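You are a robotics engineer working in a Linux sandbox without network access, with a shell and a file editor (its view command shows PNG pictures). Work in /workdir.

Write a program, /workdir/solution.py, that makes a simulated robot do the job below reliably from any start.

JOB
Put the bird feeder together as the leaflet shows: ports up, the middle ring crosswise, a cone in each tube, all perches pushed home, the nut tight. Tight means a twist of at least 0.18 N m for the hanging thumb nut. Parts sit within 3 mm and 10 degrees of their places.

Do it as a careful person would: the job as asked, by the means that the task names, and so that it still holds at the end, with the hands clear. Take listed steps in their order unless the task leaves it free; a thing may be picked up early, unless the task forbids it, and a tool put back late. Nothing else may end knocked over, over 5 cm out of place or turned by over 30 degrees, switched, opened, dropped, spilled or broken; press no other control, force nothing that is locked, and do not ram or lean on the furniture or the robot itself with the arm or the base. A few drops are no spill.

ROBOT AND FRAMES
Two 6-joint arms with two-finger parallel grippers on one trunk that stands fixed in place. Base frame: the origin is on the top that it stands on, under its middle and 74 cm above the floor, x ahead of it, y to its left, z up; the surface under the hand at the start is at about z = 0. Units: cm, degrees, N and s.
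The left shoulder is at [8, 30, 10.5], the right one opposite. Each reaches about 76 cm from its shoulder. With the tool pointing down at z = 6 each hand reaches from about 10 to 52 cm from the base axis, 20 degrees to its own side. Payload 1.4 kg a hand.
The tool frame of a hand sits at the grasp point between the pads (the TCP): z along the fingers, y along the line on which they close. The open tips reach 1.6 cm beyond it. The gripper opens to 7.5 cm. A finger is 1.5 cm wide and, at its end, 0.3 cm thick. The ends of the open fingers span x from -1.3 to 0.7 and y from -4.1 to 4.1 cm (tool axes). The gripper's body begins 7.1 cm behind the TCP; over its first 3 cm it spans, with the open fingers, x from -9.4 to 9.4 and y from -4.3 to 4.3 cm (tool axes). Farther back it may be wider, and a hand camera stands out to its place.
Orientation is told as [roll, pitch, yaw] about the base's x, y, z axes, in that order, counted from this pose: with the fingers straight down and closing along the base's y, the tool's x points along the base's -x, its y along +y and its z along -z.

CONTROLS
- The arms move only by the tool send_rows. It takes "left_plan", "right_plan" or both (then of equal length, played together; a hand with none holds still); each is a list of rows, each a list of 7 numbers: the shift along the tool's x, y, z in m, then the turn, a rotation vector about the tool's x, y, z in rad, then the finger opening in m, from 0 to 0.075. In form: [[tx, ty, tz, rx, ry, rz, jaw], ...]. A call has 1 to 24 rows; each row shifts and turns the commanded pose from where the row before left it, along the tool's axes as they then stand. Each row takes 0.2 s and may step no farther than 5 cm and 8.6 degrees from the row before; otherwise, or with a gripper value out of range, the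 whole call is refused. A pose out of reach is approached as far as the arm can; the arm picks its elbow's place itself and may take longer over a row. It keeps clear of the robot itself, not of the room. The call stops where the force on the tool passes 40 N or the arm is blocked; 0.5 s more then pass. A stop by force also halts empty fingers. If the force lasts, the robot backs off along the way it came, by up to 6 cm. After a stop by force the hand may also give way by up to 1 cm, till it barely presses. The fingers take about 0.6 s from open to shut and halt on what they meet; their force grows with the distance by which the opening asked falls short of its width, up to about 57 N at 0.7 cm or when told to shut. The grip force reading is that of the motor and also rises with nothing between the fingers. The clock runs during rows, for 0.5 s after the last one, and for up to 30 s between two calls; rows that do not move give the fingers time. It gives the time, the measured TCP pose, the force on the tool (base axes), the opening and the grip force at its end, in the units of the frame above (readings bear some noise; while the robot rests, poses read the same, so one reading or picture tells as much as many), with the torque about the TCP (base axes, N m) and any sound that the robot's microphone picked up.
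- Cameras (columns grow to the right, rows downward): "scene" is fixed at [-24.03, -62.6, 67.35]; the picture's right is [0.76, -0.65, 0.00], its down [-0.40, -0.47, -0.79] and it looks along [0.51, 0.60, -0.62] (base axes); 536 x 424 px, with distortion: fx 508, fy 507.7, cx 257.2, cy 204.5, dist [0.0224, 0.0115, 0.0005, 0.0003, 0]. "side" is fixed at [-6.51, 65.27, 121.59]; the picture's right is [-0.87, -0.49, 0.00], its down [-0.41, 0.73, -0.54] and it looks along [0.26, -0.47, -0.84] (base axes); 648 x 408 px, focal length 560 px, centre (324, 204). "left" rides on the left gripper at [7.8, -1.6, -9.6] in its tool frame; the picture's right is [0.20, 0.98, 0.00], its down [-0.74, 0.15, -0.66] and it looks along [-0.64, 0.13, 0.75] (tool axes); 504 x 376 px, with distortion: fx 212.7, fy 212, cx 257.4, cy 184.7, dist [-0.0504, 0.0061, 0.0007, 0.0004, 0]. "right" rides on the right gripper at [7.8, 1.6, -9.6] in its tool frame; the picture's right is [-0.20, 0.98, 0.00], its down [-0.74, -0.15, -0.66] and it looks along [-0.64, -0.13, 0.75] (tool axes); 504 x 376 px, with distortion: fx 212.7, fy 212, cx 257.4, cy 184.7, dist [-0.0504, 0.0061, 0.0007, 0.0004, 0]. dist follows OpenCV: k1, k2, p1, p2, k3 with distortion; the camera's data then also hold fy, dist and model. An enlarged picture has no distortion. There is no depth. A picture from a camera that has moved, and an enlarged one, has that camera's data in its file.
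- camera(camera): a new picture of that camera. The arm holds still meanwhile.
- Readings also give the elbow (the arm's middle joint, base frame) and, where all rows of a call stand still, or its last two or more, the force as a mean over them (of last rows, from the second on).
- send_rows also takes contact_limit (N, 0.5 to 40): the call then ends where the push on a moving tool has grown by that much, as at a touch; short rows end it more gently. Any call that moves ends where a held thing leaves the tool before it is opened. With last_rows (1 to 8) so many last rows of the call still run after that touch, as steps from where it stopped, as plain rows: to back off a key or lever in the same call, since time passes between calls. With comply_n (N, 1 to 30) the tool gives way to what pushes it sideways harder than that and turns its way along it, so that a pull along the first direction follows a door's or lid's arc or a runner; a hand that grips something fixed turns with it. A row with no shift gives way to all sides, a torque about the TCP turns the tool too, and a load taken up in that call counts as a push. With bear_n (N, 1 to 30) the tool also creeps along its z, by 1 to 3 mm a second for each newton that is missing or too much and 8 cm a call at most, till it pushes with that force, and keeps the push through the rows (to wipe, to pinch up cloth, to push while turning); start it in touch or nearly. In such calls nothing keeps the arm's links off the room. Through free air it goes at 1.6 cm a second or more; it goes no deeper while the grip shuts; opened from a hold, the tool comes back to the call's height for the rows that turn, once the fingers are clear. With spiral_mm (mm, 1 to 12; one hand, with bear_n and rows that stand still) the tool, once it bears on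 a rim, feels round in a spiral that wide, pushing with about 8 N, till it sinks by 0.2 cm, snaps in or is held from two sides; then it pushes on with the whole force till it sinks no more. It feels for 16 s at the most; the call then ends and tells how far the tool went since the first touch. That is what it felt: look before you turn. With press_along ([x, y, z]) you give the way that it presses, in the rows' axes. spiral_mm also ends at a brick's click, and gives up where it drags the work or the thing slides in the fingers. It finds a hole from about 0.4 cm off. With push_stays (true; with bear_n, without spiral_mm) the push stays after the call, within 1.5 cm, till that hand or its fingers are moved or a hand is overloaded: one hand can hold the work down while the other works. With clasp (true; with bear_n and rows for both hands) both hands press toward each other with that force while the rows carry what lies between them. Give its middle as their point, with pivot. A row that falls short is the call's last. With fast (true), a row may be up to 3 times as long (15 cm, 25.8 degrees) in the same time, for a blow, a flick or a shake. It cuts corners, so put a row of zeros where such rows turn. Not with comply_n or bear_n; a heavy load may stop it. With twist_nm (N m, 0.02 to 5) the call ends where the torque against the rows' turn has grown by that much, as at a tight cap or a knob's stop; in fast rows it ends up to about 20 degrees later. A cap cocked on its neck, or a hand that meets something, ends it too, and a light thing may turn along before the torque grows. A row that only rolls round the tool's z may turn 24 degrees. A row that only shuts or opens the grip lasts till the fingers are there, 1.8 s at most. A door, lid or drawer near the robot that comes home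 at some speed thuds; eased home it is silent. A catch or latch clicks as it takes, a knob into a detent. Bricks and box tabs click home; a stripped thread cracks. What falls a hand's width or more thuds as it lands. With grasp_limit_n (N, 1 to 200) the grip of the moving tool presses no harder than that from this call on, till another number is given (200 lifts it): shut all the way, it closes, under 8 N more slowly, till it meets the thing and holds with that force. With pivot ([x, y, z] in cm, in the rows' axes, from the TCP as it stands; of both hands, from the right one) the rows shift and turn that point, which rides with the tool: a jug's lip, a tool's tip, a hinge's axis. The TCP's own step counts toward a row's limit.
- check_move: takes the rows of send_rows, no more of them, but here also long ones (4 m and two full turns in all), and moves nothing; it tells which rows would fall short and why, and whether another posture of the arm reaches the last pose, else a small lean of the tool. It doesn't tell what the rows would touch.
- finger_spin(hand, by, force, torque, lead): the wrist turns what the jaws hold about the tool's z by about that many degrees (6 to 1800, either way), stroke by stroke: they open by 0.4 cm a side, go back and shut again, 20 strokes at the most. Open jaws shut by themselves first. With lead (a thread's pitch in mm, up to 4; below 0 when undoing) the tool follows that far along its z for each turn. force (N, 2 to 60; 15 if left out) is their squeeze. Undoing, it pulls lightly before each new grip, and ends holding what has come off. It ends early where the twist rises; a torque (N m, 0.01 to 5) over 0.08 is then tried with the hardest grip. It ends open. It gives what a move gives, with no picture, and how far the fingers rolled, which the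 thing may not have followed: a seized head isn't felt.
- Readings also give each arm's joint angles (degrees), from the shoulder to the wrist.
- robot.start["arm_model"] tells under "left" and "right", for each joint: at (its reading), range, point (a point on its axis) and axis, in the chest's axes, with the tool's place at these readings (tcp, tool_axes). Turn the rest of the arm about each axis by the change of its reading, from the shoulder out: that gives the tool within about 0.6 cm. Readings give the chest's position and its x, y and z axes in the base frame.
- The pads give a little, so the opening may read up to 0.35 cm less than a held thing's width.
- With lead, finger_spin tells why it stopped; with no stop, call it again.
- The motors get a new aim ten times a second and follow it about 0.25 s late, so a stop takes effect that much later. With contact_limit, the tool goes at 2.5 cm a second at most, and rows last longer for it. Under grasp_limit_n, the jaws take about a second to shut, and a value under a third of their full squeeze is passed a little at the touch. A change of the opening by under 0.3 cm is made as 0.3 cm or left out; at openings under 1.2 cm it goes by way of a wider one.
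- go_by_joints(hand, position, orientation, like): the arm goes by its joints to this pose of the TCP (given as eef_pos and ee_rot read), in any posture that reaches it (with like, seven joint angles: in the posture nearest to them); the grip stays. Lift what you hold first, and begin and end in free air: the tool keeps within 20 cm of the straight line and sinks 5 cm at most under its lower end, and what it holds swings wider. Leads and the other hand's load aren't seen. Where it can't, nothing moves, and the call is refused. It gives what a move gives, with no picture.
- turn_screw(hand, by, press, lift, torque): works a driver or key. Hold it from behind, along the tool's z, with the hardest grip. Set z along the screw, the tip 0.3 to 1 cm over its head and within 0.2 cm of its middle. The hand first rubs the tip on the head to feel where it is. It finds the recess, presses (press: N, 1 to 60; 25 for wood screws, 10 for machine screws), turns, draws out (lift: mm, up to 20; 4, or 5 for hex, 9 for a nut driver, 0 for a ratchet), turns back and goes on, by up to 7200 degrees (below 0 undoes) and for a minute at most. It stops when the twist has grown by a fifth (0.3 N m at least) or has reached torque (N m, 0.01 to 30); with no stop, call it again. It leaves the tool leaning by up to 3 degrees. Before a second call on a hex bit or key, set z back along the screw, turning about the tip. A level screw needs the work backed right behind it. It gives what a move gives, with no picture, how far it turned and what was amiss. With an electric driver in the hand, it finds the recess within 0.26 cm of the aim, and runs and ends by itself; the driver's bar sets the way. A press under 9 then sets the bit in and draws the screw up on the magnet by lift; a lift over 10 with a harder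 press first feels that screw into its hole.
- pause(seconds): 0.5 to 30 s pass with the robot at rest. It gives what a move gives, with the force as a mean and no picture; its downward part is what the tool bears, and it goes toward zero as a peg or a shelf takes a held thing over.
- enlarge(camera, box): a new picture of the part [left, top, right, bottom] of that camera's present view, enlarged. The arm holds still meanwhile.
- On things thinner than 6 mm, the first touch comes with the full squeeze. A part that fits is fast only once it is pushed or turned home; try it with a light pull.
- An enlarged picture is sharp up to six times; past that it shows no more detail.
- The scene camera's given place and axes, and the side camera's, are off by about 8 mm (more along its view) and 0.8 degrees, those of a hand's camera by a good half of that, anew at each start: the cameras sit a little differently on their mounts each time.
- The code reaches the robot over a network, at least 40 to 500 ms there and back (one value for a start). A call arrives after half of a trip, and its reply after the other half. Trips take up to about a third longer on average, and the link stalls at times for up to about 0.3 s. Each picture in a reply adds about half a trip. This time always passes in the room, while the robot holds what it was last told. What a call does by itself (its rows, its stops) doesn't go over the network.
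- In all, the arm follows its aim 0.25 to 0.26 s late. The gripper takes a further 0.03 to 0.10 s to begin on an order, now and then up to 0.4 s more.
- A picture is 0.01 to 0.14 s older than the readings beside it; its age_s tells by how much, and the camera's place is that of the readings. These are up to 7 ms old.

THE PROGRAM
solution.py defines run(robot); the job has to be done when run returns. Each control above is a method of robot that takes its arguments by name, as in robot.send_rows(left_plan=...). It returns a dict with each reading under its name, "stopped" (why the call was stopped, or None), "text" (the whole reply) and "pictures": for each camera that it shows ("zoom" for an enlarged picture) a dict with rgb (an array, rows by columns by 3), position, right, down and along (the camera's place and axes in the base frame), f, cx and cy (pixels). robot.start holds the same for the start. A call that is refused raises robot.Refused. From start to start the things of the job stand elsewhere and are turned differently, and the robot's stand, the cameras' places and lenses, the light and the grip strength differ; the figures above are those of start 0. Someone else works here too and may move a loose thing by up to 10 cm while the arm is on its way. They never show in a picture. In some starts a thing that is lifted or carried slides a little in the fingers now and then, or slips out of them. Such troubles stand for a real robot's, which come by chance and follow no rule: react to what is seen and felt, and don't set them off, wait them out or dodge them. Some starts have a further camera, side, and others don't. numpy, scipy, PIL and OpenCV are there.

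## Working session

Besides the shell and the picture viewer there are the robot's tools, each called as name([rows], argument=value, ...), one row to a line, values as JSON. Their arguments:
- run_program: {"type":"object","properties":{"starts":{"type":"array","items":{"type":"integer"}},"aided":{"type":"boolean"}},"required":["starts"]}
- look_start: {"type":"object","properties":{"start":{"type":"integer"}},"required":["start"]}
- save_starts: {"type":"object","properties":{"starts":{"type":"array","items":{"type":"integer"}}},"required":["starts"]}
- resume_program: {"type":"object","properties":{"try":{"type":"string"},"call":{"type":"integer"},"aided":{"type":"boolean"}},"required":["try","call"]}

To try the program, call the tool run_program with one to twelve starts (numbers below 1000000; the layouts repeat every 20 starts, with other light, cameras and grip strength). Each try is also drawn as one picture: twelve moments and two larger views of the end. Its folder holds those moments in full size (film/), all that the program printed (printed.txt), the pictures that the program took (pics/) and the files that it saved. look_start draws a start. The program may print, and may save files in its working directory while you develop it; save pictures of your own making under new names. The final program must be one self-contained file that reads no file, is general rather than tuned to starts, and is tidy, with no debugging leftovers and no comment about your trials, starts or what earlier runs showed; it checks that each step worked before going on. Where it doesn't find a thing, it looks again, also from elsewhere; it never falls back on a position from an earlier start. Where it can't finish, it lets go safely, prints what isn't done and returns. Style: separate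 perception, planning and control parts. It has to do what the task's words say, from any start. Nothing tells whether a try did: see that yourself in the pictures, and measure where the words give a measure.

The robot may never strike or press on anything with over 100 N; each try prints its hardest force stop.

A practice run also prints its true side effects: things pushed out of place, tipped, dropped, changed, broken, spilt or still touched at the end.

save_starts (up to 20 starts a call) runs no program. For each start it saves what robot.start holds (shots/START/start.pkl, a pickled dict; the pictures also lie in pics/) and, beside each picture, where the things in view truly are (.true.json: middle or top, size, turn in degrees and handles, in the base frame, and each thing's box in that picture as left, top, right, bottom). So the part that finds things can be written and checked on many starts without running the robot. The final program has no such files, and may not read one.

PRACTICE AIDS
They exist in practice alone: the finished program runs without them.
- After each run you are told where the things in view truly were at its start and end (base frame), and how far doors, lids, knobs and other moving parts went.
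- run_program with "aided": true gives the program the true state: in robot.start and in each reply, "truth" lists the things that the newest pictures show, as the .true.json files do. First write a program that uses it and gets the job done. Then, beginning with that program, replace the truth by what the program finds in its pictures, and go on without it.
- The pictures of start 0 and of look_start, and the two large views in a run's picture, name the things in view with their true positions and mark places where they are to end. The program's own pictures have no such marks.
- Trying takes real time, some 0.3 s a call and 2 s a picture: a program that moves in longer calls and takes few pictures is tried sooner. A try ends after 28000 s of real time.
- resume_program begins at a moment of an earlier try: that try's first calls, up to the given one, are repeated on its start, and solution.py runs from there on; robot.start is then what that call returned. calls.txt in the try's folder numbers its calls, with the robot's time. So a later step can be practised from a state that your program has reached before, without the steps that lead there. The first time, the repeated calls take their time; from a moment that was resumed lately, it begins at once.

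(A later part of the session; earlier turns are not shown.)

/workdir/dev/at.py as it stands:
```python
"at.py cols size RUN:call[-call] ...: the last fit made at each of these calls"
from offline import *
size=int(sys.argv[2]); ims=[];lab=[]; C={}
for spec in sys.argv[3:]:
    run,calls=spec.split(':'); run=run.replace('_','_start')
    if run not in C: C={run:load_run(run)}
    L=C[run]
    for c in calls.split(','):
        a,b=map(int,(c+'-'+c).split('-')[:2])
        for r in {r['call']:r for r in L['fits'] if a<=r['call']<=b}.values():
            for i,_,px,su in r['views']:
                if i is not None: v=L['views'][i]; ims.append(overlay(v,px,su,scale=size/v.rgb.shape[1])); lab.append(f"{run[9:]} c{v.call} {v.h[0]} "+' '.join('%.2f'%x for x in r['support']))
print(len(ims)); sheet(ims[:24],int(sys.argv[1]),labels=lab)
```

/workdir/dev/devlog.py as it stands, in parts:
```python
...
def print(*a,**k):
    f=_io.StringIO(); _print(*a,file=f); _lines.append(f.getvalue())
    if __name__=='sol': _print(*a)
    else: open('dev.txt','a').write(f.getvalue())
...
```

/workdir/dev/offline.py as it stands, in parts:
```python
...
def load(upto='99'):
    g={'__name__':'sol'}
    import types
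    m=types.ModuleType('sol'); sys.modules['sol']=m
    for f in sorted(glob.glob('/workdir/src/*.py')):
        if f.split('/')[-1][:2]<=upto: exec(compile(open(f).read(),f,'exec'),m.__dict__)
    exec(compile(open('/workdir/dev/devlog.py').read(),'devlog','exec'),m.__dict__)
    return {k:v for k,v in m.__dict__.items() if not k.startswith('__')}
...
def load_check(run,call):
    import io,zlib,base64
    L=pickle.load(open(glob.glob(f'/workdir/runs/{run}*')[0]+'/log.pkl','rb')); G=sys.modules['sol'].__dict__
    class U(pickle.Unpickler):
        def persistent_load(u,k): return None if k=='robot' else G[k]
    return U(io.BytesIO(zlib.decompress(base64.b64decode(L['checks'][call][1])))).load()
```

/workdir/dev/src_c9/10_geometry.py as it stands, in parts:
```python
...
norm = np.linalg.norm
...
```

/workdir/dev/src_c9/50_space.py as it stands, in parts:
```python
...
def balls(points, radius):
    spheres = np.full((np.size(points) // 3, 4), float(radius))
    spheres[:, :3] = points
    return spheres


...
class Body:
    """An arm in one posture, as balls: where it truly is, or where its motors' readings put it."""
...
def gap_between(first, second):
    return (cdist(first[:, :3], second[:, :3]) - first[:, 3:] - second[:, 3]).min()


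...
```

```bash
cd /workdir/dev; cat > t71.py <<'EOF'
import pickle,numpy as np,sys
np.set_printoptions(precision=2,suppress=True,linewidth=200)
L=pickle.load(open('/workdir/runs/029_start93/log.pkl','rb'))
recs=[(m['call'],m['d'].get('truth'),m['h'],m['d']) for m in L['moves']]+[(v['call'],v['truth'],'v'+v['h'],None) for v in L['views']]
for c,tr,h,d in sorted(recs,key=lambda r:r[0]):
    if 848<=c<=903:
        T=[(t['name'][-5:],t['centre'],t['yaw'],t['tilt']) for t in tr or [] if ('ring' in t['name'] or 'perch' in t['name']) and np.hypot(t['centre'][0]-31.8,t['centre'][1]-21.8)>6.5 and (t['centre'][2]>2.3 or t['centre'][2]<1.8)]
        print(c,h,(d['time_s'],d['left_eef_pos'],d['right_eef_pos'],np.array(d['left_force'])) if d else T)
EOF
python3 t71.py
```

```text
848 right (1310.8, [28.97, 1.17, 13.68], [21.86, 0.38, 15.99], array([ 5.1, -0.7, -0.6]))
849 vright [(' ring', [29.1, 1.2, 12.7], -178.0, 34), ('perch', [21.9, 0.6, 14.5], 4.0, 80)]
850 vleft [(' ring', [29.1, 1.2, 12.7], -178.0, 34), ('perch', [21.9, 0.6, 14.5], 4.0, 80)]
851 right (1313.2, [29.21, 1.1, 13.66], [21.14, 0.4, 16.38], array([ 1.1, -0.8, -0.7]))
852 right (1314.2, [29.21, 1.1, 13.66], [20.53, 0.28, 16.63], array([ 2.1, -0.6, -1.6]))
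853 vright [(' ring', [29.2, 1.0, 12.7], -177.0, 34), ('perch', [20.8, 0.4, 15.0], 3.0, 80)]
854 vleft [(' ring', [29.2, 1.0, 12.7], -177.0, 34), ('perch', [20.8, 0.4, 15.0], 3.0, 80)]
855 right (1316.5, [29.21, 1.1, 13.67], [21.42, 0.05, 16.18], array([ 1.3, -0.8, -1. ]))
856 right (1317.5, [29.21, 1.1, 13.67], [21.46, 0.17, 16.28], array([ 1.3, -0.6, -1. ]))
857 right (1318.5, [29.21, 1.1, 13.67], [21.39, 0.28, 16.44], array([ 0.8, -0.8, -1.1]))
858 right (1319.7, [29.11, 1.15, 13.69], [21.95, 0.25, 16.24], array([-2.4,  1. , -2.4]))
859 right (1320.9, [28.71, 1.07, 13.94], [22.81, 0.23, 16.15], array([-1.4,  0.9, -2.1]))
860 vright [(' ring', [28.8, 1.0, 13.0], -177.0, 35), ('perch', [22.9, 0.4, 14.6], 3.0, 80)]
861 vleft [(' ring', [28.8, 1.0, 13.0], -177.0, 35), ('perch', [22.9, 0.4, 14.6], 3.0, 80)]
862 right (1323.2, [28.76, 1.16, 13.9], [23.14, 0.2, 16.03], array([ 2.7,  0.6, -3.6]))
863 right (1324.4, [28.97, 1.15, 13.79], [23.67, 0.18, 15.68], array([ 9.5,  0.5, -4.8]))
864 right (1325.6, [29.22, 1.23, 13.67], [24.12, 0.28, 15.42], array([ 9.7,  4.6, -6.9]))
865 right (1326.8, [29.2, 1.15, 13.55], [24.36, 0.21, 15.19], array([21. ,  1.9, -6.8]))
866 right (1328.0, [29.06, 1.16, 13.47], [23.7, 0.24, 15.41], array([ 9.2, -0.3, -1.9]))
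867 right (1329.2, [29.08, 1.12, 13.58], [23.26, 0.27, 15.73], array([-1. ,  0.9, -2.1]))
868 right (1330.3, [28.63, 1.19, 13.86], [23.47, 0.14, 15.52], array([1.1, 0.2, 0.1]))
869 right (1331.7, [29.21, 1.12, 13.58], [23.11, 0.29, 15.87], array([ 0.7, -0.6, -0.6]))
870 right (1332.7, [29.21, 1.12, 13.58], [23.1, 0.3, 15.89], array([ 0.6, -0.5, -1.3]))
871 right (1333.9, [29.21, 1.12, 13.59], [23.26, -2.41, 17.01], array([ 1.1,  0.2, -0.6]))
872 right (1337.2, [29.22, 1.12, 13.6], [24.45, -7.48, 18.35], array([ 0.6, -0.1, -2.4]))
873 right (1338.7, [29.22, 1.12, 13.6], [25.6, -12.22, 22.38], array([ 0.7, -0.4, -1.2]))
874 right (1340.0, [29.22, 1.12, 13.6], [24.48, -17.43, 26.04], array([ 0.3, -0.3,  0. ]))
875 vright [(' ring', [29.2, 1.0, 12.7], -177.0, 34), ('perch', [23.2, 0.6, 14.0], 1.0, 72)]
876 vfixed [(' ring', [29.2, 1.0, 12.7], -177.0, 34), ('perch', [23.2, 0.6, 14.0], 1.0, 72)]
877 left (1343.7, [35.49, -2.58, 26.6], [24.49, -17.43, 26.07], array([-0.9,  1.6, -4.4]))
878 left (1345.7, [36.23, -1.85, 45.1], [24.49, -17.43, 26.08], array([-1.6,  1.1, -5.3]))
879 right (1350.1, [36.26, -1.82, 45.28], [26.19, -16.61, 18.73], array([-0.1,  0.7, -3.1]))
880 right (1351.7, [36.26, -1.82, 45.29], [25.61, -16.28, 11.74], array([-1.3,  1.1, -3.3]))
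881 right (1352.9, [36.27, -1.81, 45.3], [28.34, -13.12, 11.23], array([-1. ,  1.1, -1.9]))
882 right (1354.2, [36.26, -1.81, 45.31], [30.32, -8.9, 9.75], array([-0.3,  0.2, -2. ]))
883 right (1355.4, [36.26, -1.81, 45.31], [30.94, -3.73, 7.73], array([-0.4, -0.5, -1.5]))
884 vright [(' ring', [36.9, -2.5, 44.4], -153.0, 78), ('perch', [31.9, -5.9, 42.4], 31.0, 30)]
885 right (1357.1, [36.26, -1.82, 45.32], [31.43, -3.74, 7.44], array([-0.7,  0.8, -1.9]))
886 right (1358.7, [36.26, -1.82, 45.33], [31.4, -3.73, 2.91], array([-0.8, -0.1, -1.6]))
887 right (1359.9, [36.25, -1.82, 45.33], [31.37, -3.72, 2.86], array([-1.6, -0.6, -2.3]))
888 right (1361.5, [36.25, -1.82, 45.33], [31.35, -3.79, 7.16], array([-0.7,  1.1, -1.8]))
889 vright [(' ring', [36.9, -2.5, 44.4], -153.0, 78), ('perch', [31.1, -4.9, 6.2], -93.0, 11), ('perch', [31.9, -5.9, 42.5], 31.0, 30)]
890 left (1362.9, [36.25, -1.82, 45.33], [31.36, -3.78, 7.17], array([-1.2, -0.1, -1.7]))
891 right (1371.0, [36.25, -1.82, 45.34], [49.24, -13.96, 15.22], array([-0.2,  0.7, -1.7]))
892 left (1375.1, [33.98, -0.43, 41.96], [49.25, -13.93, 15.15], array([ 3.2, -1.9,  2.3]))
893 left (1376.7, [30.5, 3.04, 32.74], [49.25, -13.93, 15.16], array([-0.1, -1. , -3. ]))
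894 vfixed [(' ring', [30.7, 2.5, 31.7], -180.0, 58), ('perch', [49.3, -15.1, 14.5], -92.0, 50), ('perch', [25.2, 2.0, 27.9], 2.0, 57)]
895 left (1378.8, [25.03, 7.28, 24.76], [49.25, -13.93, 15.17], array([ 1.5, -0.6,  0.9]))
896 vfixed [(' ring', [25.1, 7.0, 23.7], 172.0, 44), ('perch', [49.3, -15.1, 14.5], -92.0, 50), ('perch', [20.1, 0.0, 1.2], -161.0, 53)]
897 left (1380.9, [27.54, 4.84, 12.65], [49.28, -14.0, 15.15], array([-2.4,  1.3, -1.6]))
898 vleft [(' ring', [27.6, 4.9, 11.6], 170.0, 24), ('perch', [49.4, -15.1, 14.5], -92.0, 50), ('perch', [20.1, 0.0, 1.2], -161.0, 53)]
899 right (1385.6, [27.51, 4.81, 12.65], [49.08, -11.22, 8.61], array([-1.1,  2. , -0.3]))
900 right (1388.0, [27.52, 4.81, 12.64], [49.57, -6.15, 6.85], array([-1.1,  0.7,  0.2]))
901 right (1390.0, [27.52, 4.81, 12.64], [45.04, 0.22, 8.14], array([-1.4,  1. , -0.2]))
902 right (1392.0, [27.52, 4.8, 12.64], [37.98, 2.57, 11.23], array([-1.3,  1.5, -0.2]))
903 right (1393.2, [27.52, 4.8, 12.64], [36.24, 2.92, 11.35], array([-0.9,  0.8, -0.5]))
```

```bash
cd /workdir/dev; sed -n '/== call.*step8/,/== call.*step9/p' ../runs/029_start93/dev.txt | grep "relate\|   rel \|depth\|held perch" | head -9 | cut -c1-150
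cat > t72.py <<'EOF'
import pickle,numpy as np,sys,glob
np.set_printoptions(precision=2,suppress=True,linewidth=200)
for run in sorted(glob.glob('/workdir/runs/02[89]_*/log.pkl')):
    L=pickle.load(open(run,'rb'))
    for v in L['views']: v.pop('rgb')
    L.pop('checks'); L.pop('fits')
    pickle.dump(L,open(run.replace('log.pkl','small.pkl'),'wb'))
EOF
python3 t72.py; python3 - <<'EOF'
import pickle
L=pickle.load(open('/workdir/runs/029_start93/small.pkl','rb'))
v=[v for v in L['views'] if v['call']==875][0]
print([t for t in v['truth'] if t['centre'][2]>12.5 and t['centre'][1]<3])
EOF
```

```text
   held perch [ 0.09 -0.04 -0.31  0.66  2.4   0.16] 0.86/0.49 0.68
      relate [-0.12  0.24 -0.12] 1.81 [0.73 0.61] [-0.06  0.19 -0.05  0.75  1.02  1.88]
   rel [0.44 0.08 1.37] [-2.3  -0.03]
      relate [ 0.    0.12 -0.12] 2.1 [0.78 0.59] [-0.03  0.04  0.01 -0.19 -0.25 -0.56]
   rel [-0.04 -0.08  0.76] [ 0.47 -0.09]
      relate [-0.48  0.12  0.  ] 1.22 [0.76 0.61] [ 0.    0.01 -0.    0.09  0.08  0.05]
   rel [ 0.2   0.21 -0.08] [-0.45 -0.1 ]
      relate [ 0.    0.   -0.12] 1.91 [0.78 0.58] [-0.01  0.03 -0.01  0.09  0.02  0.02]
   rel [0.14 0.05 1.21] [ 0.31 -0.28]
[{'name': 'port ring', 'centre': [29.2, 1.0, 12.7], 'size': [8.6, 5.7, 3.0], 'yaw': -177.0, 'tilt': 34, 'foot_top_z': [8.7, 16.6]}, {'name': 'wooden perch', 'centre': [23.2, 0.6, 14.0], 'size': [6.4, 0.8, 0.8], 'yaw': 1.0, 'tilt': 72, 'foot_top_z': [12.7, 15.2]}]
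```

```bash
cd /workdir/dev; cat > t73.py <<'EOF'
import pickle,numpy as np,sys,glob
np.set_printoptions(precision=1,suppress=True,linewidth=200)
def ax(t,ref):
    y,ti=np.radians([t['yaw'],t['tilt']]); c=[np.array([s*np.cos(y)*np.sin(ti),s*np.sin(y)*np.sin(ti),z*np.cos(ti)]) for s in(1,-1) for z in(1,-1)]
    return max(c,key=lambda a:a@ref)
for run in sorted(glob.glob('/workdir/runs/%s_*/small.pkl'%(sys.argv[1] if len(sys.argv)>1 else '02[89]'))):
    L=pickle.load(open(run,'rb')); M={m['call']:m for m in L['moves']}; V={v['call']:v for v in L['views']}
    out=[]
    for c in sorted(V):
        # pattern: 2 views, then 6 moves with a thin thing, then opening
        if c-1 in V and all(c+k in M for k in range(1,10)):
            h=M[c+1]['h']; o='left' if h=='right' else 'right'; w=lambda k,h=h:M[c+k]['d'][h+'_gripper_width']
            if w(6)<1 and w(7)>2 and 5<w(6,o)<6:
                def pair(v):
                    T=[t for t in v['truth'] or []]; e=np.array(M[c+4]['d'][o+'_eef_pos']); f=np.array(M[c+4]['d'][h+'_eef_pos'])
                    r=min([t for t in T if 'ring' in t['name']],key=lambda t:np.linalg.norm(t['centre']-e)); p=min([t for t in T if 'perch' in t['name']],key=lambda t:np.linalg.norm(t['centre']-f))
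                    return r,p
                r0,p0=pair(V[c]); n=min(k for k in V if k>c+9 and V[k]['h']==h); r1,p1=pair(V[n])
                d=np.subtract(p1['centre'],r1['centre']); u=d/np.linalg.norm(d)
                F=[-np.dot(M[c+4]['d'][o+'_force'],u),np.dot(M[c+4]['d'][h+'_force'],u)]
                out.append('%d: d%.2f F%2.0f/%2.0f y%d t%d'%(c,np.linalg.norm(d),*F,(p1['yaw']-p0['yaw']-r1['yaw']+r0['yaw']+90)%180-90,p1['tilt']-p0['tilt']))
    print(run.split('/')[-2][9:],' | '.join(out))
EOF
python3 t73.py
```

```text
84 213: d6.03 F23/20 y1 t0 | 267: d6.05 F12/16 y0 t1 | 518: d6.04 F27/22 y0 t-1 | 566: d6.05 F19/14 y0 t0 | 841: d6.07 F20/22 y0 t-1 | 897: d6.03 F23/19 y0 t0
88 217: d6.06 F16/18 y-1 t0 | 264: d6.07 F24/21 y2 t-2 | 507: d6.09 F10/20 y-1 t0 | 558: d6.08 F26/19 y0 t-1 | 803: d6.06 F19/20 y0 t0 | 862: d6.05 F23/19 y1 t0
101 231: d6.10 F23/18 y0 t0 | 281: d6.14 F26/17 y1 t-1 | 554: d6.02 F20/22 y1 t-1 | 608: d6.07 F16/16 y0 t0 | 874: d6.07 F16/22 y2 t-1 | 937: d6.15 F20/20 y0 t0
102 243: d6.11 F22/22 y1 t0 | 300: d6.09 F25/20 y-2 t-1 | 563: d6.02 F22/25 y0 t0 | 614: d6.03 F20/20 y1 t0 | 855: d6.08 F22/21 y1 t-1 | 912: d6.07 F23/18 y0 t0
103 227: d6.07 F21/19 y0 t-1 | 279: d6.12 F14/18 y-1 t-2 | 538: d6.12 F20/18 y2 t-1 | 589: d6.08 F20/22 y-1 t0 | 853: d6.04 F21/23 y0 t0 | 910: d6.11 F23/19 y0 t0
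105 229: d6.10 F21/21 y-1 t0 | 279: d6.03 F22/22 y1 t0 | 834: d6.10 F19/18 y-1 t-1 | 885: d6.09 F15/19 y0 t0 | 1231: d6.05 F22/20 y0 t0 | 1280: d6.11 F16/21 y1 t0
92 220: d6.13 F25/19 y0 t-1 | 275: d6.03 F17/21 y0 t0 | 526: d6.07 F20/23 y0 t0 | 574: d6.10 F25/19 y0 t1 | 996: d6.02 F22/17 y23 t4 | 1050: d6.08 F19/22 y0 t0
93 229: d6.08 F23/19 y0 t1 | 287: d6.08 F20/19 y0 t1 | 553: d6.06 F16/18 y-1 t1 | 605: d6.12 F21/19 y-1 t1 | 861: d6.15 F22/21 y-2 t-8 | 911: d6.04 F19/22 y0 t0
94 219: d6.15 F20/21 y1 t1 | 277: d6.10 F20/19 y0 t0 | 546: d6.02 F17/20 y0 t-1 | 593: d6.12 F24/20 y0 t0 | 843: d6.11 F21/22 y1 t0 | 892: d6.06 F14/18 y1 t0
97 231: d6.06 F21/15 y0 t-3 | 293: d6.08 F20/15 y-1 t1 | 535: d6.03 F19/19 y-1 t0 | 591: d6.00 F21/23 y1 t0 | 841: d6.10 F19/20 y1 t0 | 901: d6.07 F22/22 y0 t0
98 221: d6.03 F19/20 y0 t0 | 272: d6.04 F23/18 y0 t0 | 535: d6.08 F18/22 y0 t0 | 581: d6.07 F25/19 y0 t0 | 842: d6.06 F20/22 y-1 t0 | 1158: d6.06 F26/20 y-2 t0
99 227: d6.07 F25/20 y1 t0 | 281: d6.14 F17/23 y0 t0 | 551: d6.06 F27/18 y0 t-1 | 603: d6.12 F20/21 y1 t0 | 856: d6.02 F20/21 y-1 t0 | 927: d6.10 F27/21 y1 t0
```

```bash
cd /workdir/dev; cat > t74.py <<'EOF'
import pickle,numpy as np
np.set_printoptions(precision=2,suppress=True,linewidth=200)
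L=pickle.load(open('/workdir/runs/029_start102/small.pkl','rb')); last=None
for v in L['views']:
    T=[(t['centre'],t['yaw'],t['tilt']) for t in v['truth'] or [] if 'perch' in t['name'] and 7.5<t['centre'][2]<9.5 and np.hypot(t['centre'][0]-25.5,t['centre'][1]+14)<1.5]
    if T and (last is None or abs(T[0][1]-last[1])+abs(T[0][2]-last[2])>1): print(v['call'],T); last=T[0]
L=pickle.load(open('/workdir/runs/029_start93/log.pkl','rb'))
for f in L['fits']:
    if 822<f['call']<876: print(f['call'],[(p[:3,3],np.degrees(np.arccos(p[2,[0,2]]))) for p in f['poses']],np.array(f['support']))
for v in L['views']:
    if 822<v['call']<850: print(v['call'],[(t['centre'],t['yaw'],t['tilt']) for t in v['truth'] if t['centre'][2]>5 and t['centre'][1]<10])
EOF
python3 t74.py; sed -n '/== call.*step11/,$p' ../runs/029_start102/dev.txt | grep -v "relate\|stack\|yaw\|climb\|TRUE\|palm" | cut -c1-170 | head -120
```

```text
694 [([26.1, -14.1, 8.5], 90.0, 83)]
1301 [([25.7, -14.1, 8.2], 87.0, 81)]
1306 [([25.7, -14.1, 8.2], 86.0, 80)]
1363 [([25.6, -14.1, 8.2], 84.0, 80)]
1451 [([25.5, -14.1, 8.2], 82.0, 80)]
1606 [([25.4, -14.1, 8.2], 80.0, 80)]
1840 [([25.3, -14.1, 8.2], 79.0, 79)]
825 [(array([ 24.69, -20.12,   6.93]), array([177.24,  92.65]))] [0.86]
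834 [(array([27.79,  0.58, 11.53]), array([109.35,  34.22]))] [0.58]
842 [(array([22.69,  1.03, 14.12]), array([108.74,  69.36])), (array([27.86,  0.46, 11.65]), array([109.81,  34.2 ]))] [0.73 0.61]
845 [(array([23.27,  0.76, 14.21]), array([109.45,  70.31])), (array([27.75,  0.53, 11.65]), array([109.77,  34.19]))] [0.78 0.59]
850 [(array([24.57,  0.9 , 13.54]), array([109.17,  70.05])), (array([28.39,  0.51, 11.59]), array([109.69,  34.15]))] [0.76 0.61]
854 [(array([23.24,  0.81, 14.17]), array([109.06,  70.3 ])), (array([28.22,  0.54, 11.64]), array([109.54,  34.04]))] [0.78 0.58]
861 [(array([25.53,  0.75, 13.74]), array([109.27,  70.81])), (array([27.93,  0.45, 11.92]), array([111.47,  35.41]))] [0.68 0.59]
875 [(array([28.28,  0.39, 11.61]), array([109.16,  33.67]))] [0.59]
825 [([25.4, -17.0, 6.5], -93.0, 11)]
830 [([26.3, -22.0, 7.8], -94.0, 11)]
832 [([26.3, -22.0, 7.8], -94.0, 11)]
834 [([28.7, 1.0, 12.7], -178.0, 34), ([26.3, -22.0, 7.8], -94.0, 11)]
841 [([28.7, 1.1, 12.7], -178.0, 34), ([20.2, 0.6, 15.0], 5.0, 80)]
842 [([28.7, 1.1, 12.7], -178.0, 34), ([20.2, 0.6, 15.0], 5.0, 80)]
844 [([28.7, 1.1, 12.7], -178.0, 34), ([20.8, 0.4, 15.0], 3.0, 79)]
845 [([28.7, 1.1, 12.7], -178.0, 34), ([20.8, 0.4, 15.0], 3.0, 79)]
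849 [([29.1, 1.2, 12.7], -178.0, 34), ([21.9, 0.6, 14.5], 4.0, 80)]
== call 1130 step11 t=1761 real 3622
   ways 76 1.0 left -60
   handiest right 0.99 48
   lying roof [-0.09  0.13 -0.06  0.24  0.08  0.24] 0.85/0.70
   held roof [-0.03 -0.02 -0.08 -0.13 -0.11 -0.17] 0.77/0.64 2.33
   held roof [ 0.01  0.    0.01 -0.57  0.14 -0.49] 0.80/0.52 2.33
   rel [-0.42 -0.49 25.67] [0.34 0.51]
!! 1173 the roof and the rod aren't to be seen together
== call 1173 trouble t=1830 real 3746
   held roof [-0.03 -0.02 -0.08 -0.5  -0.11 -0.59] 0.76/0.61 2.33
   down 0.5 -1.0 [ 0.06  0.06 -0.05]
   down 0.25 -0.4 [0.08 0.09 0.05]
   down 0.05 1.1 [0.25 0.12 0.05]
   down -0.1 1.9 [0.24 0.04 0.18]
   ways 76 0.98 right 42
   handiest right 0.98 42
   lying roof [0.26 0.1  0.1  0.1  0.11 0.57] 0.83/0.59
   held roof [-0.01 -0.03 -0.   -0.76 -0.21 -0.74] 0.88/0.60 2.33
   held roof [ 0.    0.01  0.01 -1.    0.06 -0.65] 0.86/0.57 2.33
   rel [-0.23 -0.52 25.64] [0.45 0.34]
   rel [ 0.07 -0.23 25.02] [-0.01  0.31]
   rel [-0.04  0.15 23.51] [ 0.17 -0.13]
   seated [ 0.02 -0.03  0.32] [0.32 0.01] -1 [0.74 0.63]
== call 1284 step12 t=1995 real 4157
   ways 53 0.99 right 48
   handiest right 0.47 48
   lying washer [-0.68  0.2   0.24 -0.31 -0.01  5.52] 0.84/0.94
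   held washer [ 0.37 -0.   -0.48  0.09  0.36  0.24] 0.65/0.85 2.48
   held washer [  0.09   0.11   0.09  -0.09 -17.12   2.02] 0.33/0.13 0.0
!! 1307 the washer doesn't sit in the fingers
== call 1307 trouble t=2036 real 4230
   seated [ 0.   -0.05 -0.38] [-1.77 -5.3 ] 0 [0.77 0.61]
   seated [ 0.03 -0.08 -0.41] [-0.6  -4.86] 0 [0.6  0.56]
== call 1354 step13 t=2097 real 4624
   resting [(28, 0.71, 0.5), (-151, 0.61, 0.12)]
   ways 148 0.99 left -60
   handiest left 0.0 -60
   lying nut [ 0.01  0.25 -0.07 -0.14  0.25  0.43] 0.71/0.61
   held nut [ 0.05 -0.01 -0.02  0.96 -0.26  0.91] 0.81/0.43 2.67
!! 1380 no free way for the right arm
== call 1380 trouble t=2189 real 4783
   held nut [ 0.04 -0.01 -0.02  1.12 -0.27  0.84] 0.81/0.41 2.67
   down 0.5 0.1 [-0.18  0.1  -0.18]
   down 0.25 -0.8 [-0.13  0.04 -0.05]
   down 0.05 1.1 [-0.04  0.02  0.01]
   down -0.1 2.5 [-0.1  -0.02  0.08]
   resting [(29, 0.71, 0.46), (-151, 0.56, 0.15)]
   ways 148 0.99 right 48
   handiest right 0.0 48
   lying nut [-0.15 -0.06  0.19 -0.06  0.12  0.09] 0.74/0.60
   held nut [ 0.01  0.    0.14  0.95 -0.15  0.1 ] 0.83/0.45 2.7
   held nut [-0.   -0.    0.01  1.1  -0.01  0.31] 0.83/0.43 2.7
   down 0.5 0.7 [ 0.85 -0.08  0.66]
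   down 0.25 7.2 [ 0.98 -0.05  0.81]
   resting [(157, 0.39, 0.03), (-25, 0.27, 0.21)]
   resting [(54, 0.4, 0.23), (-124, 0.35, 0.2)]
   ways 148 0.99 right 42
   handiest right 0.71 42
   lying nut [-0.07  0.69  0.62  0.18 -0.1  10.3 ] 0.57/0.71
!! 1486 the right hand has come down on something
== call 1486 trouble t=2475 real 5231
   resting [(64, 0.39, 0.49), (-116, 0.32, 0.05)]
   ways 146 0.98 left -54
   handiest right 0.79 42
   lying nut [ 0.05  0.23  0.46  0.19 -0.09  1.08] 0.57/0.72
!! 1543 the right hand has come down on something
== call 1543 trouble t=2596 real 5403
   resting [(65, 0.43, 0.36), (-115, 0.39, 0.2)]
   ways 146 0.99 right 48
   handiest right 0.65 42
   lying nut [-0.39  0.11  0.9   0.18 -0.08  0.27] 0.59/0.72
!! 1601 the right hand has come down on something
== call 1601 trouble t=2715 real 5574
   resting [(152, 0.49, 0.21), (-28, 0.46, 0.26)]
   ways 147 0.99 right 42
   handiest right 0.57 48
   lying nut [-1.35  0.2  -0.1   0.    0.01  6.74] 0.34/0.51
!! 1643 the nut isn't where it was
== call 1643 trouble t=2820 real 5728
  seek nut 0.51/0.56(41.0 -32.7 1.70) 0.25/0.19(35.5 55.3 1.30) 0.31/0.00(26.0 58.1 1.34)
   lost []
   resting [(61, 0.42, 0.22), (-115, 0.34, 0.31)]
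   resting [(59, 0.42, 0.22), (-120, 0.36, 0.25)]
   ways 145 0.98 right 42
   handiest right 0.61 42
   lying nut [-0.46  0.75  0.08  0.15 -0.07  6.58] 0.50/0.69
!! 1833 the right hand has come down on something
== call 1833 trouble t=3184 real 6220
!! GAVE UP the right hand has come down on something
END step 13
real 6242 cpu 873 calls 1846 pics 685
```

```bash
cd /workdir; for d in runs/02[789]_start*; do echo -n "${d##*start}: "; grep "   rel \|   depth" $d/dev.txt | grep -B1 "depth" | grep "rel" | sed 's/   rel //; s/\[ */[/g; s/  */ /g' | tr '\n' '|' | cut -c1-260; echo; done | grep -v '^$'
```

```text
80: [0.11 0.05 -0.38] [0.17 -0.18]|[-0.01 0.04 -0.49] [-0.36 -0.55]|[-0.04 -0.1 -0.36] [-0.44 0.33]|[-0.08 -0.05 -0.58] [0.32 0.52]|[-0.05 0.04 -0.37] [-0.08 1.9 ]|[-0.06 -0.03 -0.59] [0.08 -0.35]|
81: [0.09 0.04 -0.46] [0.04 -0.02]|[0.02 0.07 -0.69] [0.75 -0.31]|[-0.01 0.01 -0.46] [-0.29 0.25]|[0.01 0.08 -0.62] [0.89 -0.55]|[0.01 -0.03 -0.47] [0.4 -0.7]|[0.08 0.06 -0.43] [-0.63 0.97]|
82: [0.05 -0. -0.31] [-0.23 0.41]|[0.03 0.03 -0.38] [-0.4 -0.67]|
83: [0. 0.09 -0.63] [-0.35 -0.22]|[-0.03 -0.07 -0.39] [-0.43 -0.14]|[-0.01 0.06 -0.52] [-0.62 1.25]|[-0.02 0.01 -0.4 ] [-0.49 0.1 ]|
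85: [0.07 0.09 -0.2 ] [-1.48 0.19]|[-0.01 0. -0.49] [-0.6 -0.06]|[0.04 0.07 -0.21] [-0.78 1.72]|[-0.02 0. -0.45] [0.62 0.56]|[0.03 -0.01 -0.41] [0.6 -0.21]|[0.08 0.06 -0.35] [0.32 0.64]|
86: [0.02 0.11 -0.33] [-0.67 0.07]|[-0.08 -0.04 -0.53] [0.01 -0.21]|[-0.01 0.01 -0.38] [-1.18 0.58]|[0.01 -0.02 -0.47] [-0.59 -0.45]|[-0.03 -0.01 -0.22] [-0.08 -0.03]|[0.02 0.01 -0.62] [0.1 0.06]|
87: [-0.02 0.1 -0.44] [-0.94 -0.54]|[0.03 0.01 -0.57] [0.12 0.18]|[-0.01 0.05 -0.28] [0.03 -0.56]|[-0.01 -0.03 -0.39] [0.65 -0.03]|[-0.01 0.04 -0.39] [0.29 -0.64]|[-0.01 -0.06 -0.32] [0.62 -0.46]|
89: [0.03 0. -0.5 ] [-0.08 -0.08]|[0. 0.03 -0.2 ] [-0.68 -0.03]|[-0.14 -0.06 -0.16] [-0.12 -1.4 ]|[-0. -0.09 -0.26] [-0.08 0.57]|[0. -0.05 -0.38] [0.2 -0.22]|[-0. -0.08 -0.59] [-0.33 -0.41]|
90: [0.04 -0.06 -0.21] [-0.85 -0.17]|[0.05 0.08 -0.34] [-0.55 -0.04]|[-0.02 -0.03 -0.37] [-0.2 -0.25]|
91: [0.06 -0.02 -0.17] [-1.29 0.2 ]|[-0.01 0.02 -0.55] [0.27 -0.82]|[-0.04 0.04 -0.49] [-0.22 0.21]|[-0.02 -0.08 -0.45] [-0.07 -0.13]|[0.08 -0.01 -0.16] [-1.36 0.01]|[-0. -0.01 -0.4 ] [-0.35 0.03]|
84: [0. -0.03 -0.58] [-0.28 -0.69]|[0.01 0.07 -0.45] [0.41 -0.21]|[0.02 0.02 -0.41] [-0.51 1.11]|[-0. -0.04 -0.55] [0.16 -0.34]|[-0.05 -0.04 -0.49] [0.96 0.25]|[-0.03 0.02 -0.46] [0.12 -0.27]|
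88: [-0.06 -0.04 -0.32] [-1.49 -0.04]|[0.04 0.04 -0.2 ] [-1.06 -0.26]|[-0.03 0.05 -0.35] [-0.75 -0.27]|[-0.03 -0.08 -0.53] [-0.29 -0.49]|[0.02 0.01 -0.4 ] [-0.43 -0.48]|[-0. 0.05 -0.49] [-0.42 0.42]|
101: [0.05 0. -0.43] [-0.31 -0.09]|[0.01 0.06 -0.51] [-0.25 0.49]|[-0.05 0.03 -0.25] [-1.09 -0.02]|[0.02 -0. -0.54] [-0.07 -0.34]|[0.01 -0.03 -0.37] [-0.28 0.2 ]|[-0.01 0.03 -0.35] [-0.11 0.36]|
102: [-0. -0.07 -0.43] [0.49 -0.94]|[-0.01 -0.04 -0.2 ] [-0.96 0.3 ]|[-0.03 -0.01 -0.28] [-0.34 0.33]|[0.03 -0.04 -0.5 ] [-0.07 -0.57]|[0.02 0.01 -0.54] [-0.14 -0.51]|[0.05 -0.01 -0.62] [0.4 0.07]|
103: [-0.05 -0.02 -0.67] [-0.38 0.07]|[0.05 -0.03 -0.45] [-1.26 -0.49]|[-0.02 0.07 -0.33] [-0.8 1.12]|[0.01 -0.04 -0.32] [-0.49 -0.52]|[-0.03 0.02 -0.51] [-0.14 0.21]|[0.01 -0.01 -0.62] [0.39 -0.11]|
105: [0. -0.04 -0.53] [-0.16 -0.7 ]|[0.03 0. -0.42] [0.09 -0.2 ]|[-0.06 -0.08 -0.5 ] [0.04 0.03]|[-0.04 -0.06 -0.53] [-0.54 0.41]|[-0.01 0.07 -0.38] [-0.22 0.05]|[0.05 -0.03 -0.28] [-0.23 -0.53]|
92: [-0.06 0.09 -0.32] [-0.2 0.49]|[-0.07 -0.08 -0.47] [-0.9 -1.87]|[-0.02 0.04 -0.4 ] [-0.12 -0.27]|[-0. 0.04 -0.41] [-0.31 0.04]|[-0.03 0.02 -0.17] [-1.38 0.56]|[-0. -0.06 -0.43] [-0.83 0.11]|
93: [0.01 0.01 -0.39] [-1.5 -0.64]|[0.06 -0.02 -0.38] [-0.24 0.08]|[0.01 -0.02 -0.41] [0.5 -0.26]|[-0.03 0.07 -0.45] [-0.21 -0.78]|[-0.03 0.01 -1.41] [0.89 2.1 ]|[-0.09 0. -0.53] [0.13 0.4 ]|
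94: [-0.01 -0.08 -0.39] [-1.5 -2.16]|[-0.01 -0.07 -0.27] [-0.64 -0.32]|[-0.05 -0.05 -0.37] [-0.8 0.2]|[0.04 0.1 -0.2 ] [-0.77 0.83]|[-0.04 -0.03 -0.57] [-0.02 -0.23]|[-0.05 -0.02 -0.34] [-0.29 1.36]|
95: [0.05 -0. -0.64] [-0.75 -0.03]|[-0. -0.06 -0.5 ] [-0.44 -1.02]|[0. -0.07 -0.34] [0.08 -0.79]|[-0.01 0.05 -0.5 ] [0.15 0.2 ]|[-0.05 -0.04 -0.53] [0.39 0.58]|[0.06 0.07 -0.62] [-0.38 0.17]|
96: [0.09 -0.02 -0.33] [-0.22 -0.17]|[0.01 0.02 -0.31] [-0.66 0. ]|[-0.02 0.07 -0.41] [-0.72 0.08]|[-0.06 -0.08 -0.23] [-0.44 -0.62]|[-0.03 0.04 -0.42] [-1.42 0.2 ]|[-0.02 0.01 -0.39] [-0.57 -0.12]|
97: [0.06 0.06 -0.26] [-0.7 0.93]|[-0.04 0.03 -0.35] [0.7 -0.16]|[0.02 0.05 -0.35] [0.32 0.83]|[-0.06 0.01 -0.44] [-0.18 0.22]|[0.01 0.05 -0.4 ] [-0.07 0.02]|[-0.04 -0.01 -0.44] [0.45 -0.1 ]|
98: [-0.01 -0. -0.31] [0.51 0.31]|[-0. 0.08 -0.4 ] [0.06 -0.3 ]|[-0.02 0.01 -0.37] [-0.65 -0.56]|[-0.01 0.08 -0.63] [0.47 -0.84]|[0.07 -0.01 -0.56] [0.12 -0.46]|[-0.06 -0.01 -0.58] [-0.29 -0.07]|
99: [-0.03 0.05 -0.5 ] [-0.6 0.31]|[-0.04 -0.03 -0.6 ] [-0.18 0.61]|[0.03 -0.15 -0.21] [-0.47 -1.03]|[-0.04 -0.02 -0.29] [0.03 -0.19]|[0.01 -0.02 -0.36] [-0.14 -0.46]|[-0.01 -0.09 -0.32] [-0.26 0.84]|
```

```bash
cd /workdir/dev; cat > t74.py <<'EOF'
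import pickle,numpy as np
np.set_printoptions(precision=1,suppress=True,linewidth=200)
L=pickle.load(open('/workdir/runs/029_start102/small.pkl','rb')); last=None
recs=[(m['call'],m['d'].get('truth'),m['h'],m['d']) for m in L['moves']]+[(v['call'],v['truth'],'v'+v['h'],None) for v in L['views']]
for c,tr,h,d in sorted(recs,key=lambda r:r[0]):
    if d and (561<c<574 or 612<c<625): print(c,h,np.array(d['left_eef_pos']),np.array(d['right_eef_pos']),np.array(d['left_force']),np.array(d['right_force']))
    if not d and 550<c<1900:
        T=[(t['name'][-5:],t['centre'],t['yaw'],t['tilt'],t.get('foot_top_z')) for t in tr or [] if ('ring' in t['name'] or 'perch' in t['name']) and (c<700 and (t['centre'][2]>3.7 or t['centre'][2]<1.6) or 7.5<t['centre'][2]<8.9)]
        if T!=last and (c<720 or c%40==0): print(c,T)
        last=T
EOF
python3 t74.py | cut -c1-220
```

```text
552 [(' ring', [42.8, 24.1, 23.3], -100.0, 38, [19.3, 27.4]), ('perch', [41.6, 15.2, 25.6], -101.0, 110, [24.0, 27.1])]
555 [(' ring', [42.8, 24.0, 23.4], -100.0, 38, [19.3, 27.4]), ('perch', [41.8, 16.2, 25.6], -100.0, 109, [24.0, 27.1])]
562 [(' ring', [42.9, 24.4, 23.3], -99.0, 38, [19.2, 27.3]), ('perch', [42.0, 17.5, 25.2], -100.0, 109, [23.7, 26.8])]
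563 [(' ring', [42.9, 24.4, 23.3], -99.0, 38, [19.2, 27.4]), ('perch', [42.0, 17.5, 25.2], -100.0, 109, [23.7, 26.8])]
564 right [42.8 24.1 23.6] [42.2 18.  24.8] [7.  8.1 0.9] [-1.2 -3.7  2.9]
565 right [42.7 24.1 23.6] [42.1 18.8 24.6] [-2.4  8.9 -7.5] [ 0.  -7.3  3.5]
566 right [43.  24.2 23.6] [42.3 19.2 24.3] [ 5.7 14.1 -3.2] [ -2.7 -13.6   3.3]
567 right [43.  24.3 23.6] [42.4 19.5 24.2] [ 8.3 21.  -2.4] [ -4.1 -23.8   4.9]
568 right [42.8 24.2 23.4] [42.2 18.9 24.4] [ 3.6  8.9 -2.4] [ 1.1 -1.4  2.8]
569 right [42.7 24.3 23.3] [42.2 18.5 24.4] [-2.9  0.5 -4.3] [-1.9 -3.7 -1.7]
570 right [42.6 23.9 23.6] [42.1 18.8 24.3] [-2.9 -1.1 -4.2] [-0.9 -2.  -1.6]
571 right [42.8 24.3 23.5] [42.3 18.2 24.6] [3.3 1.  0.7] [-0.4 -1.5 -0.5]
572 right [42.8 24.3 23.5] [42.3 18.2 24.6] [3.2 1.8 0.7] [ 0.3 -2.  -0.8]
573 right [42.8 24.3 23.5] [39.4 18.2 24.2] [2.9 1.5 1.2] [ 2.3  3.9 -0.3]
576 [(' ring', [42.8, 24.3, 23.3], -99.0, 38, [19.2, 27.3]), ('perch', [42.2, 18.5, 24.8], -100.0, 109, [23.3, 26.4])]
582 [(' ring', [42.8, 24.3, 23.3], -99.0, 38, [19.2, 27.4]), ('perch', [42.2, 18.5, 24.8], -100.0, 109, [23.3, 26.4])]
591 [(' ring', [42.8, 24.3, 23.3], -99.0, 38, [19.2, 27.4]), ('perch', [26.5, -32.3, 6.5], -90.0, 11, [6.0, 7.0]), ('perch', [42.2, 18.5, 24.9], -100.0, 109, [23.3, 26.4])]
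596 [(' ring', [49.6, -9.4, 16.2], -173.0, 56, [11.6, 20.9]), ('perch', [26.6, -32.3, 6.6], -90.0, 11, [6.1, 7.1]), ('perch', [44.3, -10.5, 13.4], -173.0, 125, [11.5, 15.2])]
598 [(' ring', [44.3, -22.6, 11.8], 165.0, 63, [6.6, 17.0]), ('perch', [26.6, -32.3, 6.6], -90.0, 11, [6.1, 7.1]), ('perch', [40.1, -21.9, 7.4], 165.0, 117, [4.8, 10.0])]
605 [(' ring', [44.3, -22.6, 11.8], 165.0, 63, [6.5, 17.0]), ('perch', [50.8, -25.1, 17.3], 165.0, 52, [14.7, 19.9]), ('perch', [40.2, -21.9, 7.4], 165.0, 117, [4.8, 10.0])]
608 [(' ring', [44.3, -22.6, 11.8], 165.0, 63, [6.5, 17.0]), ('perch', [50.3, -24.6, 17.2], 165.0, 52, [14.6, 19.8]), ('perch', [40.2, -21.9, 7.4], 165.0, 117, [4.8, 10.0])]
613 [(' ring', [44.4, -22.6, 11.8], 165.0, 63, [6.5, 17.0]), ('perch', [49.4, -24.4, 16.3], 164.0, 52, [13.7, 18.9]), ('perch', [40.3, -21.9, 7.4], 165.0, 117, [4.8, 10.0])]
615 right [ 44.9 -21.6  12.1] [ 48.7 -24.6  16.1] [-1.6 -1.2 -6.6] [ 6.6 -3.8  5.2]
616 right [ 44.9 -21.5  11.9] [ 48.1 -24.5  15.5] [ 1.8 -4.4 -7.1] [ 9.4 -3.2  7.8]
617 right [ 44.9 -21.3  12. ] [ 47.9 -24.2  15.2] [ 2.7 -9.4 -7. ] [ 6.4 -1.7  7.7]
618 right [ 45.  -21.2  12. ] [ 47.6 -24.2  14.9] [-13.2   4.9 -15.1] [14.2 -4.6 13.4]
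619 right [ 44.7 -21.4  11.8] [ 48.  -24.4  15.3] [ 5.8 -8.5 -4. ] [2.7 0.1 3.6]
620 right [ 44.7 -21.6  11.8] [ 48.5 -24.7  15.9] [ 3.7 -3.6 -1.2] [ 4.9 -0.7  2.2]
621 right [ 45.1 -21.8  12.1] [ 48.1 -24.6  15.6] [ 0.1  0.3 -2. ] [ 3.2 -0.7  0.1]
622 right [ 44.8 -21.6  11.9] [ 48.5 -24.6  16.2] [ 4.6 -5.5  0.4] [-3.6  1.2 -2.1]
623 right [ 44.7 -21.6  11.8] [ 48.5 -24.6  16.2] [ 2.1 -0.9  0.3] [-2.6 -0.9 -1.8]
624 right [ 44.7 -21.6  11.8] [ 46.9 -26.2  18.1] [ 0.4 -0.9  0.2] [-1.7  0.9 -3.3]
627 [(' ring', [44.4, -22.5, 11.6], 165.0, 63, [6.3, 16.8]), ('perch', [48.8, -24.1, 15.4], 165.0, 52, [12.9, 18.0]), ('perch', [40.3, -21.8, 7.2], 165.0, 117, [4.6, 9.8])]
628 [(' ring', [44.4, -22.5, 11.5], 165.0, 63, [6.3, 16.8]), ('perch', [48.8, -24.1, 15.4], 165.0, 52, [12.8, 18.0]), ('perch', [40.3, -21.8, 7.2], 165.0, 117, [4.6, 9.8])]
633 [(' ring', [37.8, 22.4, 6.2], 96.0, 0, [4.7, 7.7]), ('perch', [38.4, 16.4, 5.6], 96.0, 83, [5.2, 6.1]), ('perch', [37.2, 28.4, 5.6], 96.0, 77, [5.1, 6.1])]
643 [('perch', [38.4, 16.4, 1.3], 96.0, 83, [0.9, 1.8]), ('perch', [37.2, 28.4, 1.4], 96.0, 77, [0.9, 1.9])]
649 [(' ring', [37.6, 22.5, 6.1], 95.0, 0, [4.5, 7.6]), ('perch', [38.2, 16.4, 5.5], 96.0, 83, [5.0, 6.0]), ('perch', [37.1, 28.5, 5.5], 95.0, 78, [5.0, 6.0])]
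652 [(' ring', [37.5, 4.4, 19.2], 97.0, 7, [17.2, 21.3]), ('perch', [38.2, -1.5, 17.9], 97.0, 83, [17.1, 18.8]), ('perch', [36.8, 10.5, 19.4], 96.0, 78, [18.5, 20.3])]
654 [(' ring', [31.0, -5.1, 28.5], 100.0, 3, [26.8, 30.3]), ('perch', [32.0, -11.1, 28.1], 100.0, 80, [27.6, 28.7]), ('perch', [30.0, 0.9, 27.8], 100.0, 80, [27.3, 28.4])]
660 [(' ring', [25.8, -7.3, 28.6], 89.0, 0, [27.1, 30.2]), ('perch', [25.7, -13.3, 28.1], 89.0, 83, [27.6, 28.6]), ('perch', [26.0, -1.2, 28.0], 89.0, 78, [27.6, 28.5])]
669 [(' ring', [26.0, -7.5, 27.5], 89.0, 1, [25.9, 29.0]), ('perch', [25.9, -13.5, 27.0], 89.0, 83, [26.5, 27.4]), ('perch', [26.1, -1.4, 26.9], 89.0, 78, [26.4, 27.4])]
672 [(' ring', [26.3, -8.1, 26.6], 90.0, 0, [25.1, 28.1]), ('perch', [26.3, -14.1, 26.1], 90.0, 83, [25.6, 26.5]), ('perch', [26.3, -2.0, 26.1], 90.0, 77, [25.6, 26.6])]
677 [(' ring', [26.0, -8.1, 24.6], 90.0, 0, [23.1, 26.2]), ('perch', [26.0, -14.1, 24.1], 90.0, 83, [23.6, 24.5]), ('perch', [26.0, -2.0, 24.1], 90.0, 78, [23.6, 24.5])]
694 [(' ring', [26.1, -8.1, 9.1], 90.0, 0, [7.6, 10.6]), ('perch', [26.1, -14.1, 8.5], 90.0, 83, [8.1, 9.0]), ('perch', [26.1, -2.0, 8.6], 90.0, 77, [8.1, 9.0])]
701 [('perch', [26.1, -14.1, 8.5], 90.0, 83, [8.1, 9.0]), ('perch', [26.1, -2.0, 8.6], 90.0, 77, [8.1, 9.0])]
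1840 [('perch', [25.3, -14.1, 8.2], 79.0, 79, [7.2, 9.1]), ('perch', [26.7, -2.0, 8.7], 85.0, 77, [8.2, 9.3])]
```

```bash
cd /workdir/dev; cat > t75.py <<'EOF'
from offline import *
job=load_check('029_start102',1130); arms={a.name:a for a in job.arms}
L=pickle.load(open('/workdir/runs/029_start102/small.pkl','rb'))
P=balls(np.linspace((26.1,-12.4,8.5),(26.1,-17.3,8.5),12),0.4); last={}
for m in L['moves']:
    a=arms[m['h']]; q0=last.get(a.name,m['q']); last[a.name]=m['q']
    if 700<m['call']<1320:
        w=m['d'][a.name+'_gripper_width']; g=[gap_between(Body(a,q,w).moving,P) for q in np.linspace(q0,m['q'],8)]
        if min(g)<2.2: print(m['call'],a.name,np.array(g),w,np.array(m['d'][a.name+'_force']),m['pose'][:3,3]-m['goal'][:3,3])
print([(v['call'],t['centre'],t['yaw']) for v in L['views'] for t in v['truth'] or [] if 700<v['call']<1310 and 'perch' in t['name'] and 7.5<t['centre'][2]<9.5 and t['centre'][1]<-12])
prev=None
for v in L['views']:
    for t in v['truth'] or []:
        if 'base' in t['name'] and 700<v['call']<1320:
            c=np.r_[t['centre'][:2],t['yaw']/10]
            if prev is None or norm(c-prev)>.15: print(v['call'],c,t['tilt']); prev=c
EOF
python3 t75.py | cut -c1-600; grep "== call\|heard" ../runs/029_start102/dev.txt | head -14; python3 at.py 4 300 029_102:1285-1310,1340-1354 >/dev/null
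```

```text
[(701, [26.1, -14.1, 8.5], 90.0), (703, [26.1, -14.1, 8.5], 90.0), (705, [26.1, -14.1, 8.5], 90.0), (707, [26.1, -14.1, 8.5], 90.0), (713, [26.1, -14.1, 8.5], 90.0), (714, [26.1, -14.1, 8.5], 90.0), (716, [26.1, -14.1, 8.5], 90.0), (718, [26.1, -14.1, 8.5], 90.0), (721, [26.1, -14.1, 8.5], 90.0), (722, [26.1, -14.1, 8.5], 90.0), (724, [26.1, -14.1, 8.5], 90.0), (725, [26.1, -14.1, 8.5], 90.0), (727, [26.1, -14.1, 8.5], 90.0), (728, [26.1, -14.1, 8.5], 90.0), (731, [26.1, -14.1, 8.5], 90.0), (732, [26.1, -14.1, 8.5], 90.0), (745, [26.1, -14.1, 8.5], 90.0), (746, [26.1, -14.1, 8.5], 90.0), (748,
701 [26.1 -8.  -9. ] 0
== call 164 step1 t=214 real 500
== call 196 step2 t=286 real 570
== call 401 step3 t=633 real 1345
== call 456 step4 t=709 real 1474
== call 510 step5 t=787 real 1612
== call 698 step6 t=1105 real 2295
== call 754 step7 t=1186 real 2434
== call 803 step8 t=1252 real 2568
== call 1009 step9 t=1584 real 3284
== call 1059 step10 t=1651 real 3409
== call 1130 step11 t=1761 real 3622
== call 1173 trouble t=1830 real 3746
== call 1284 step12 t=1995 real 4157
== call 1307 trouble t=2036 real 4230
```

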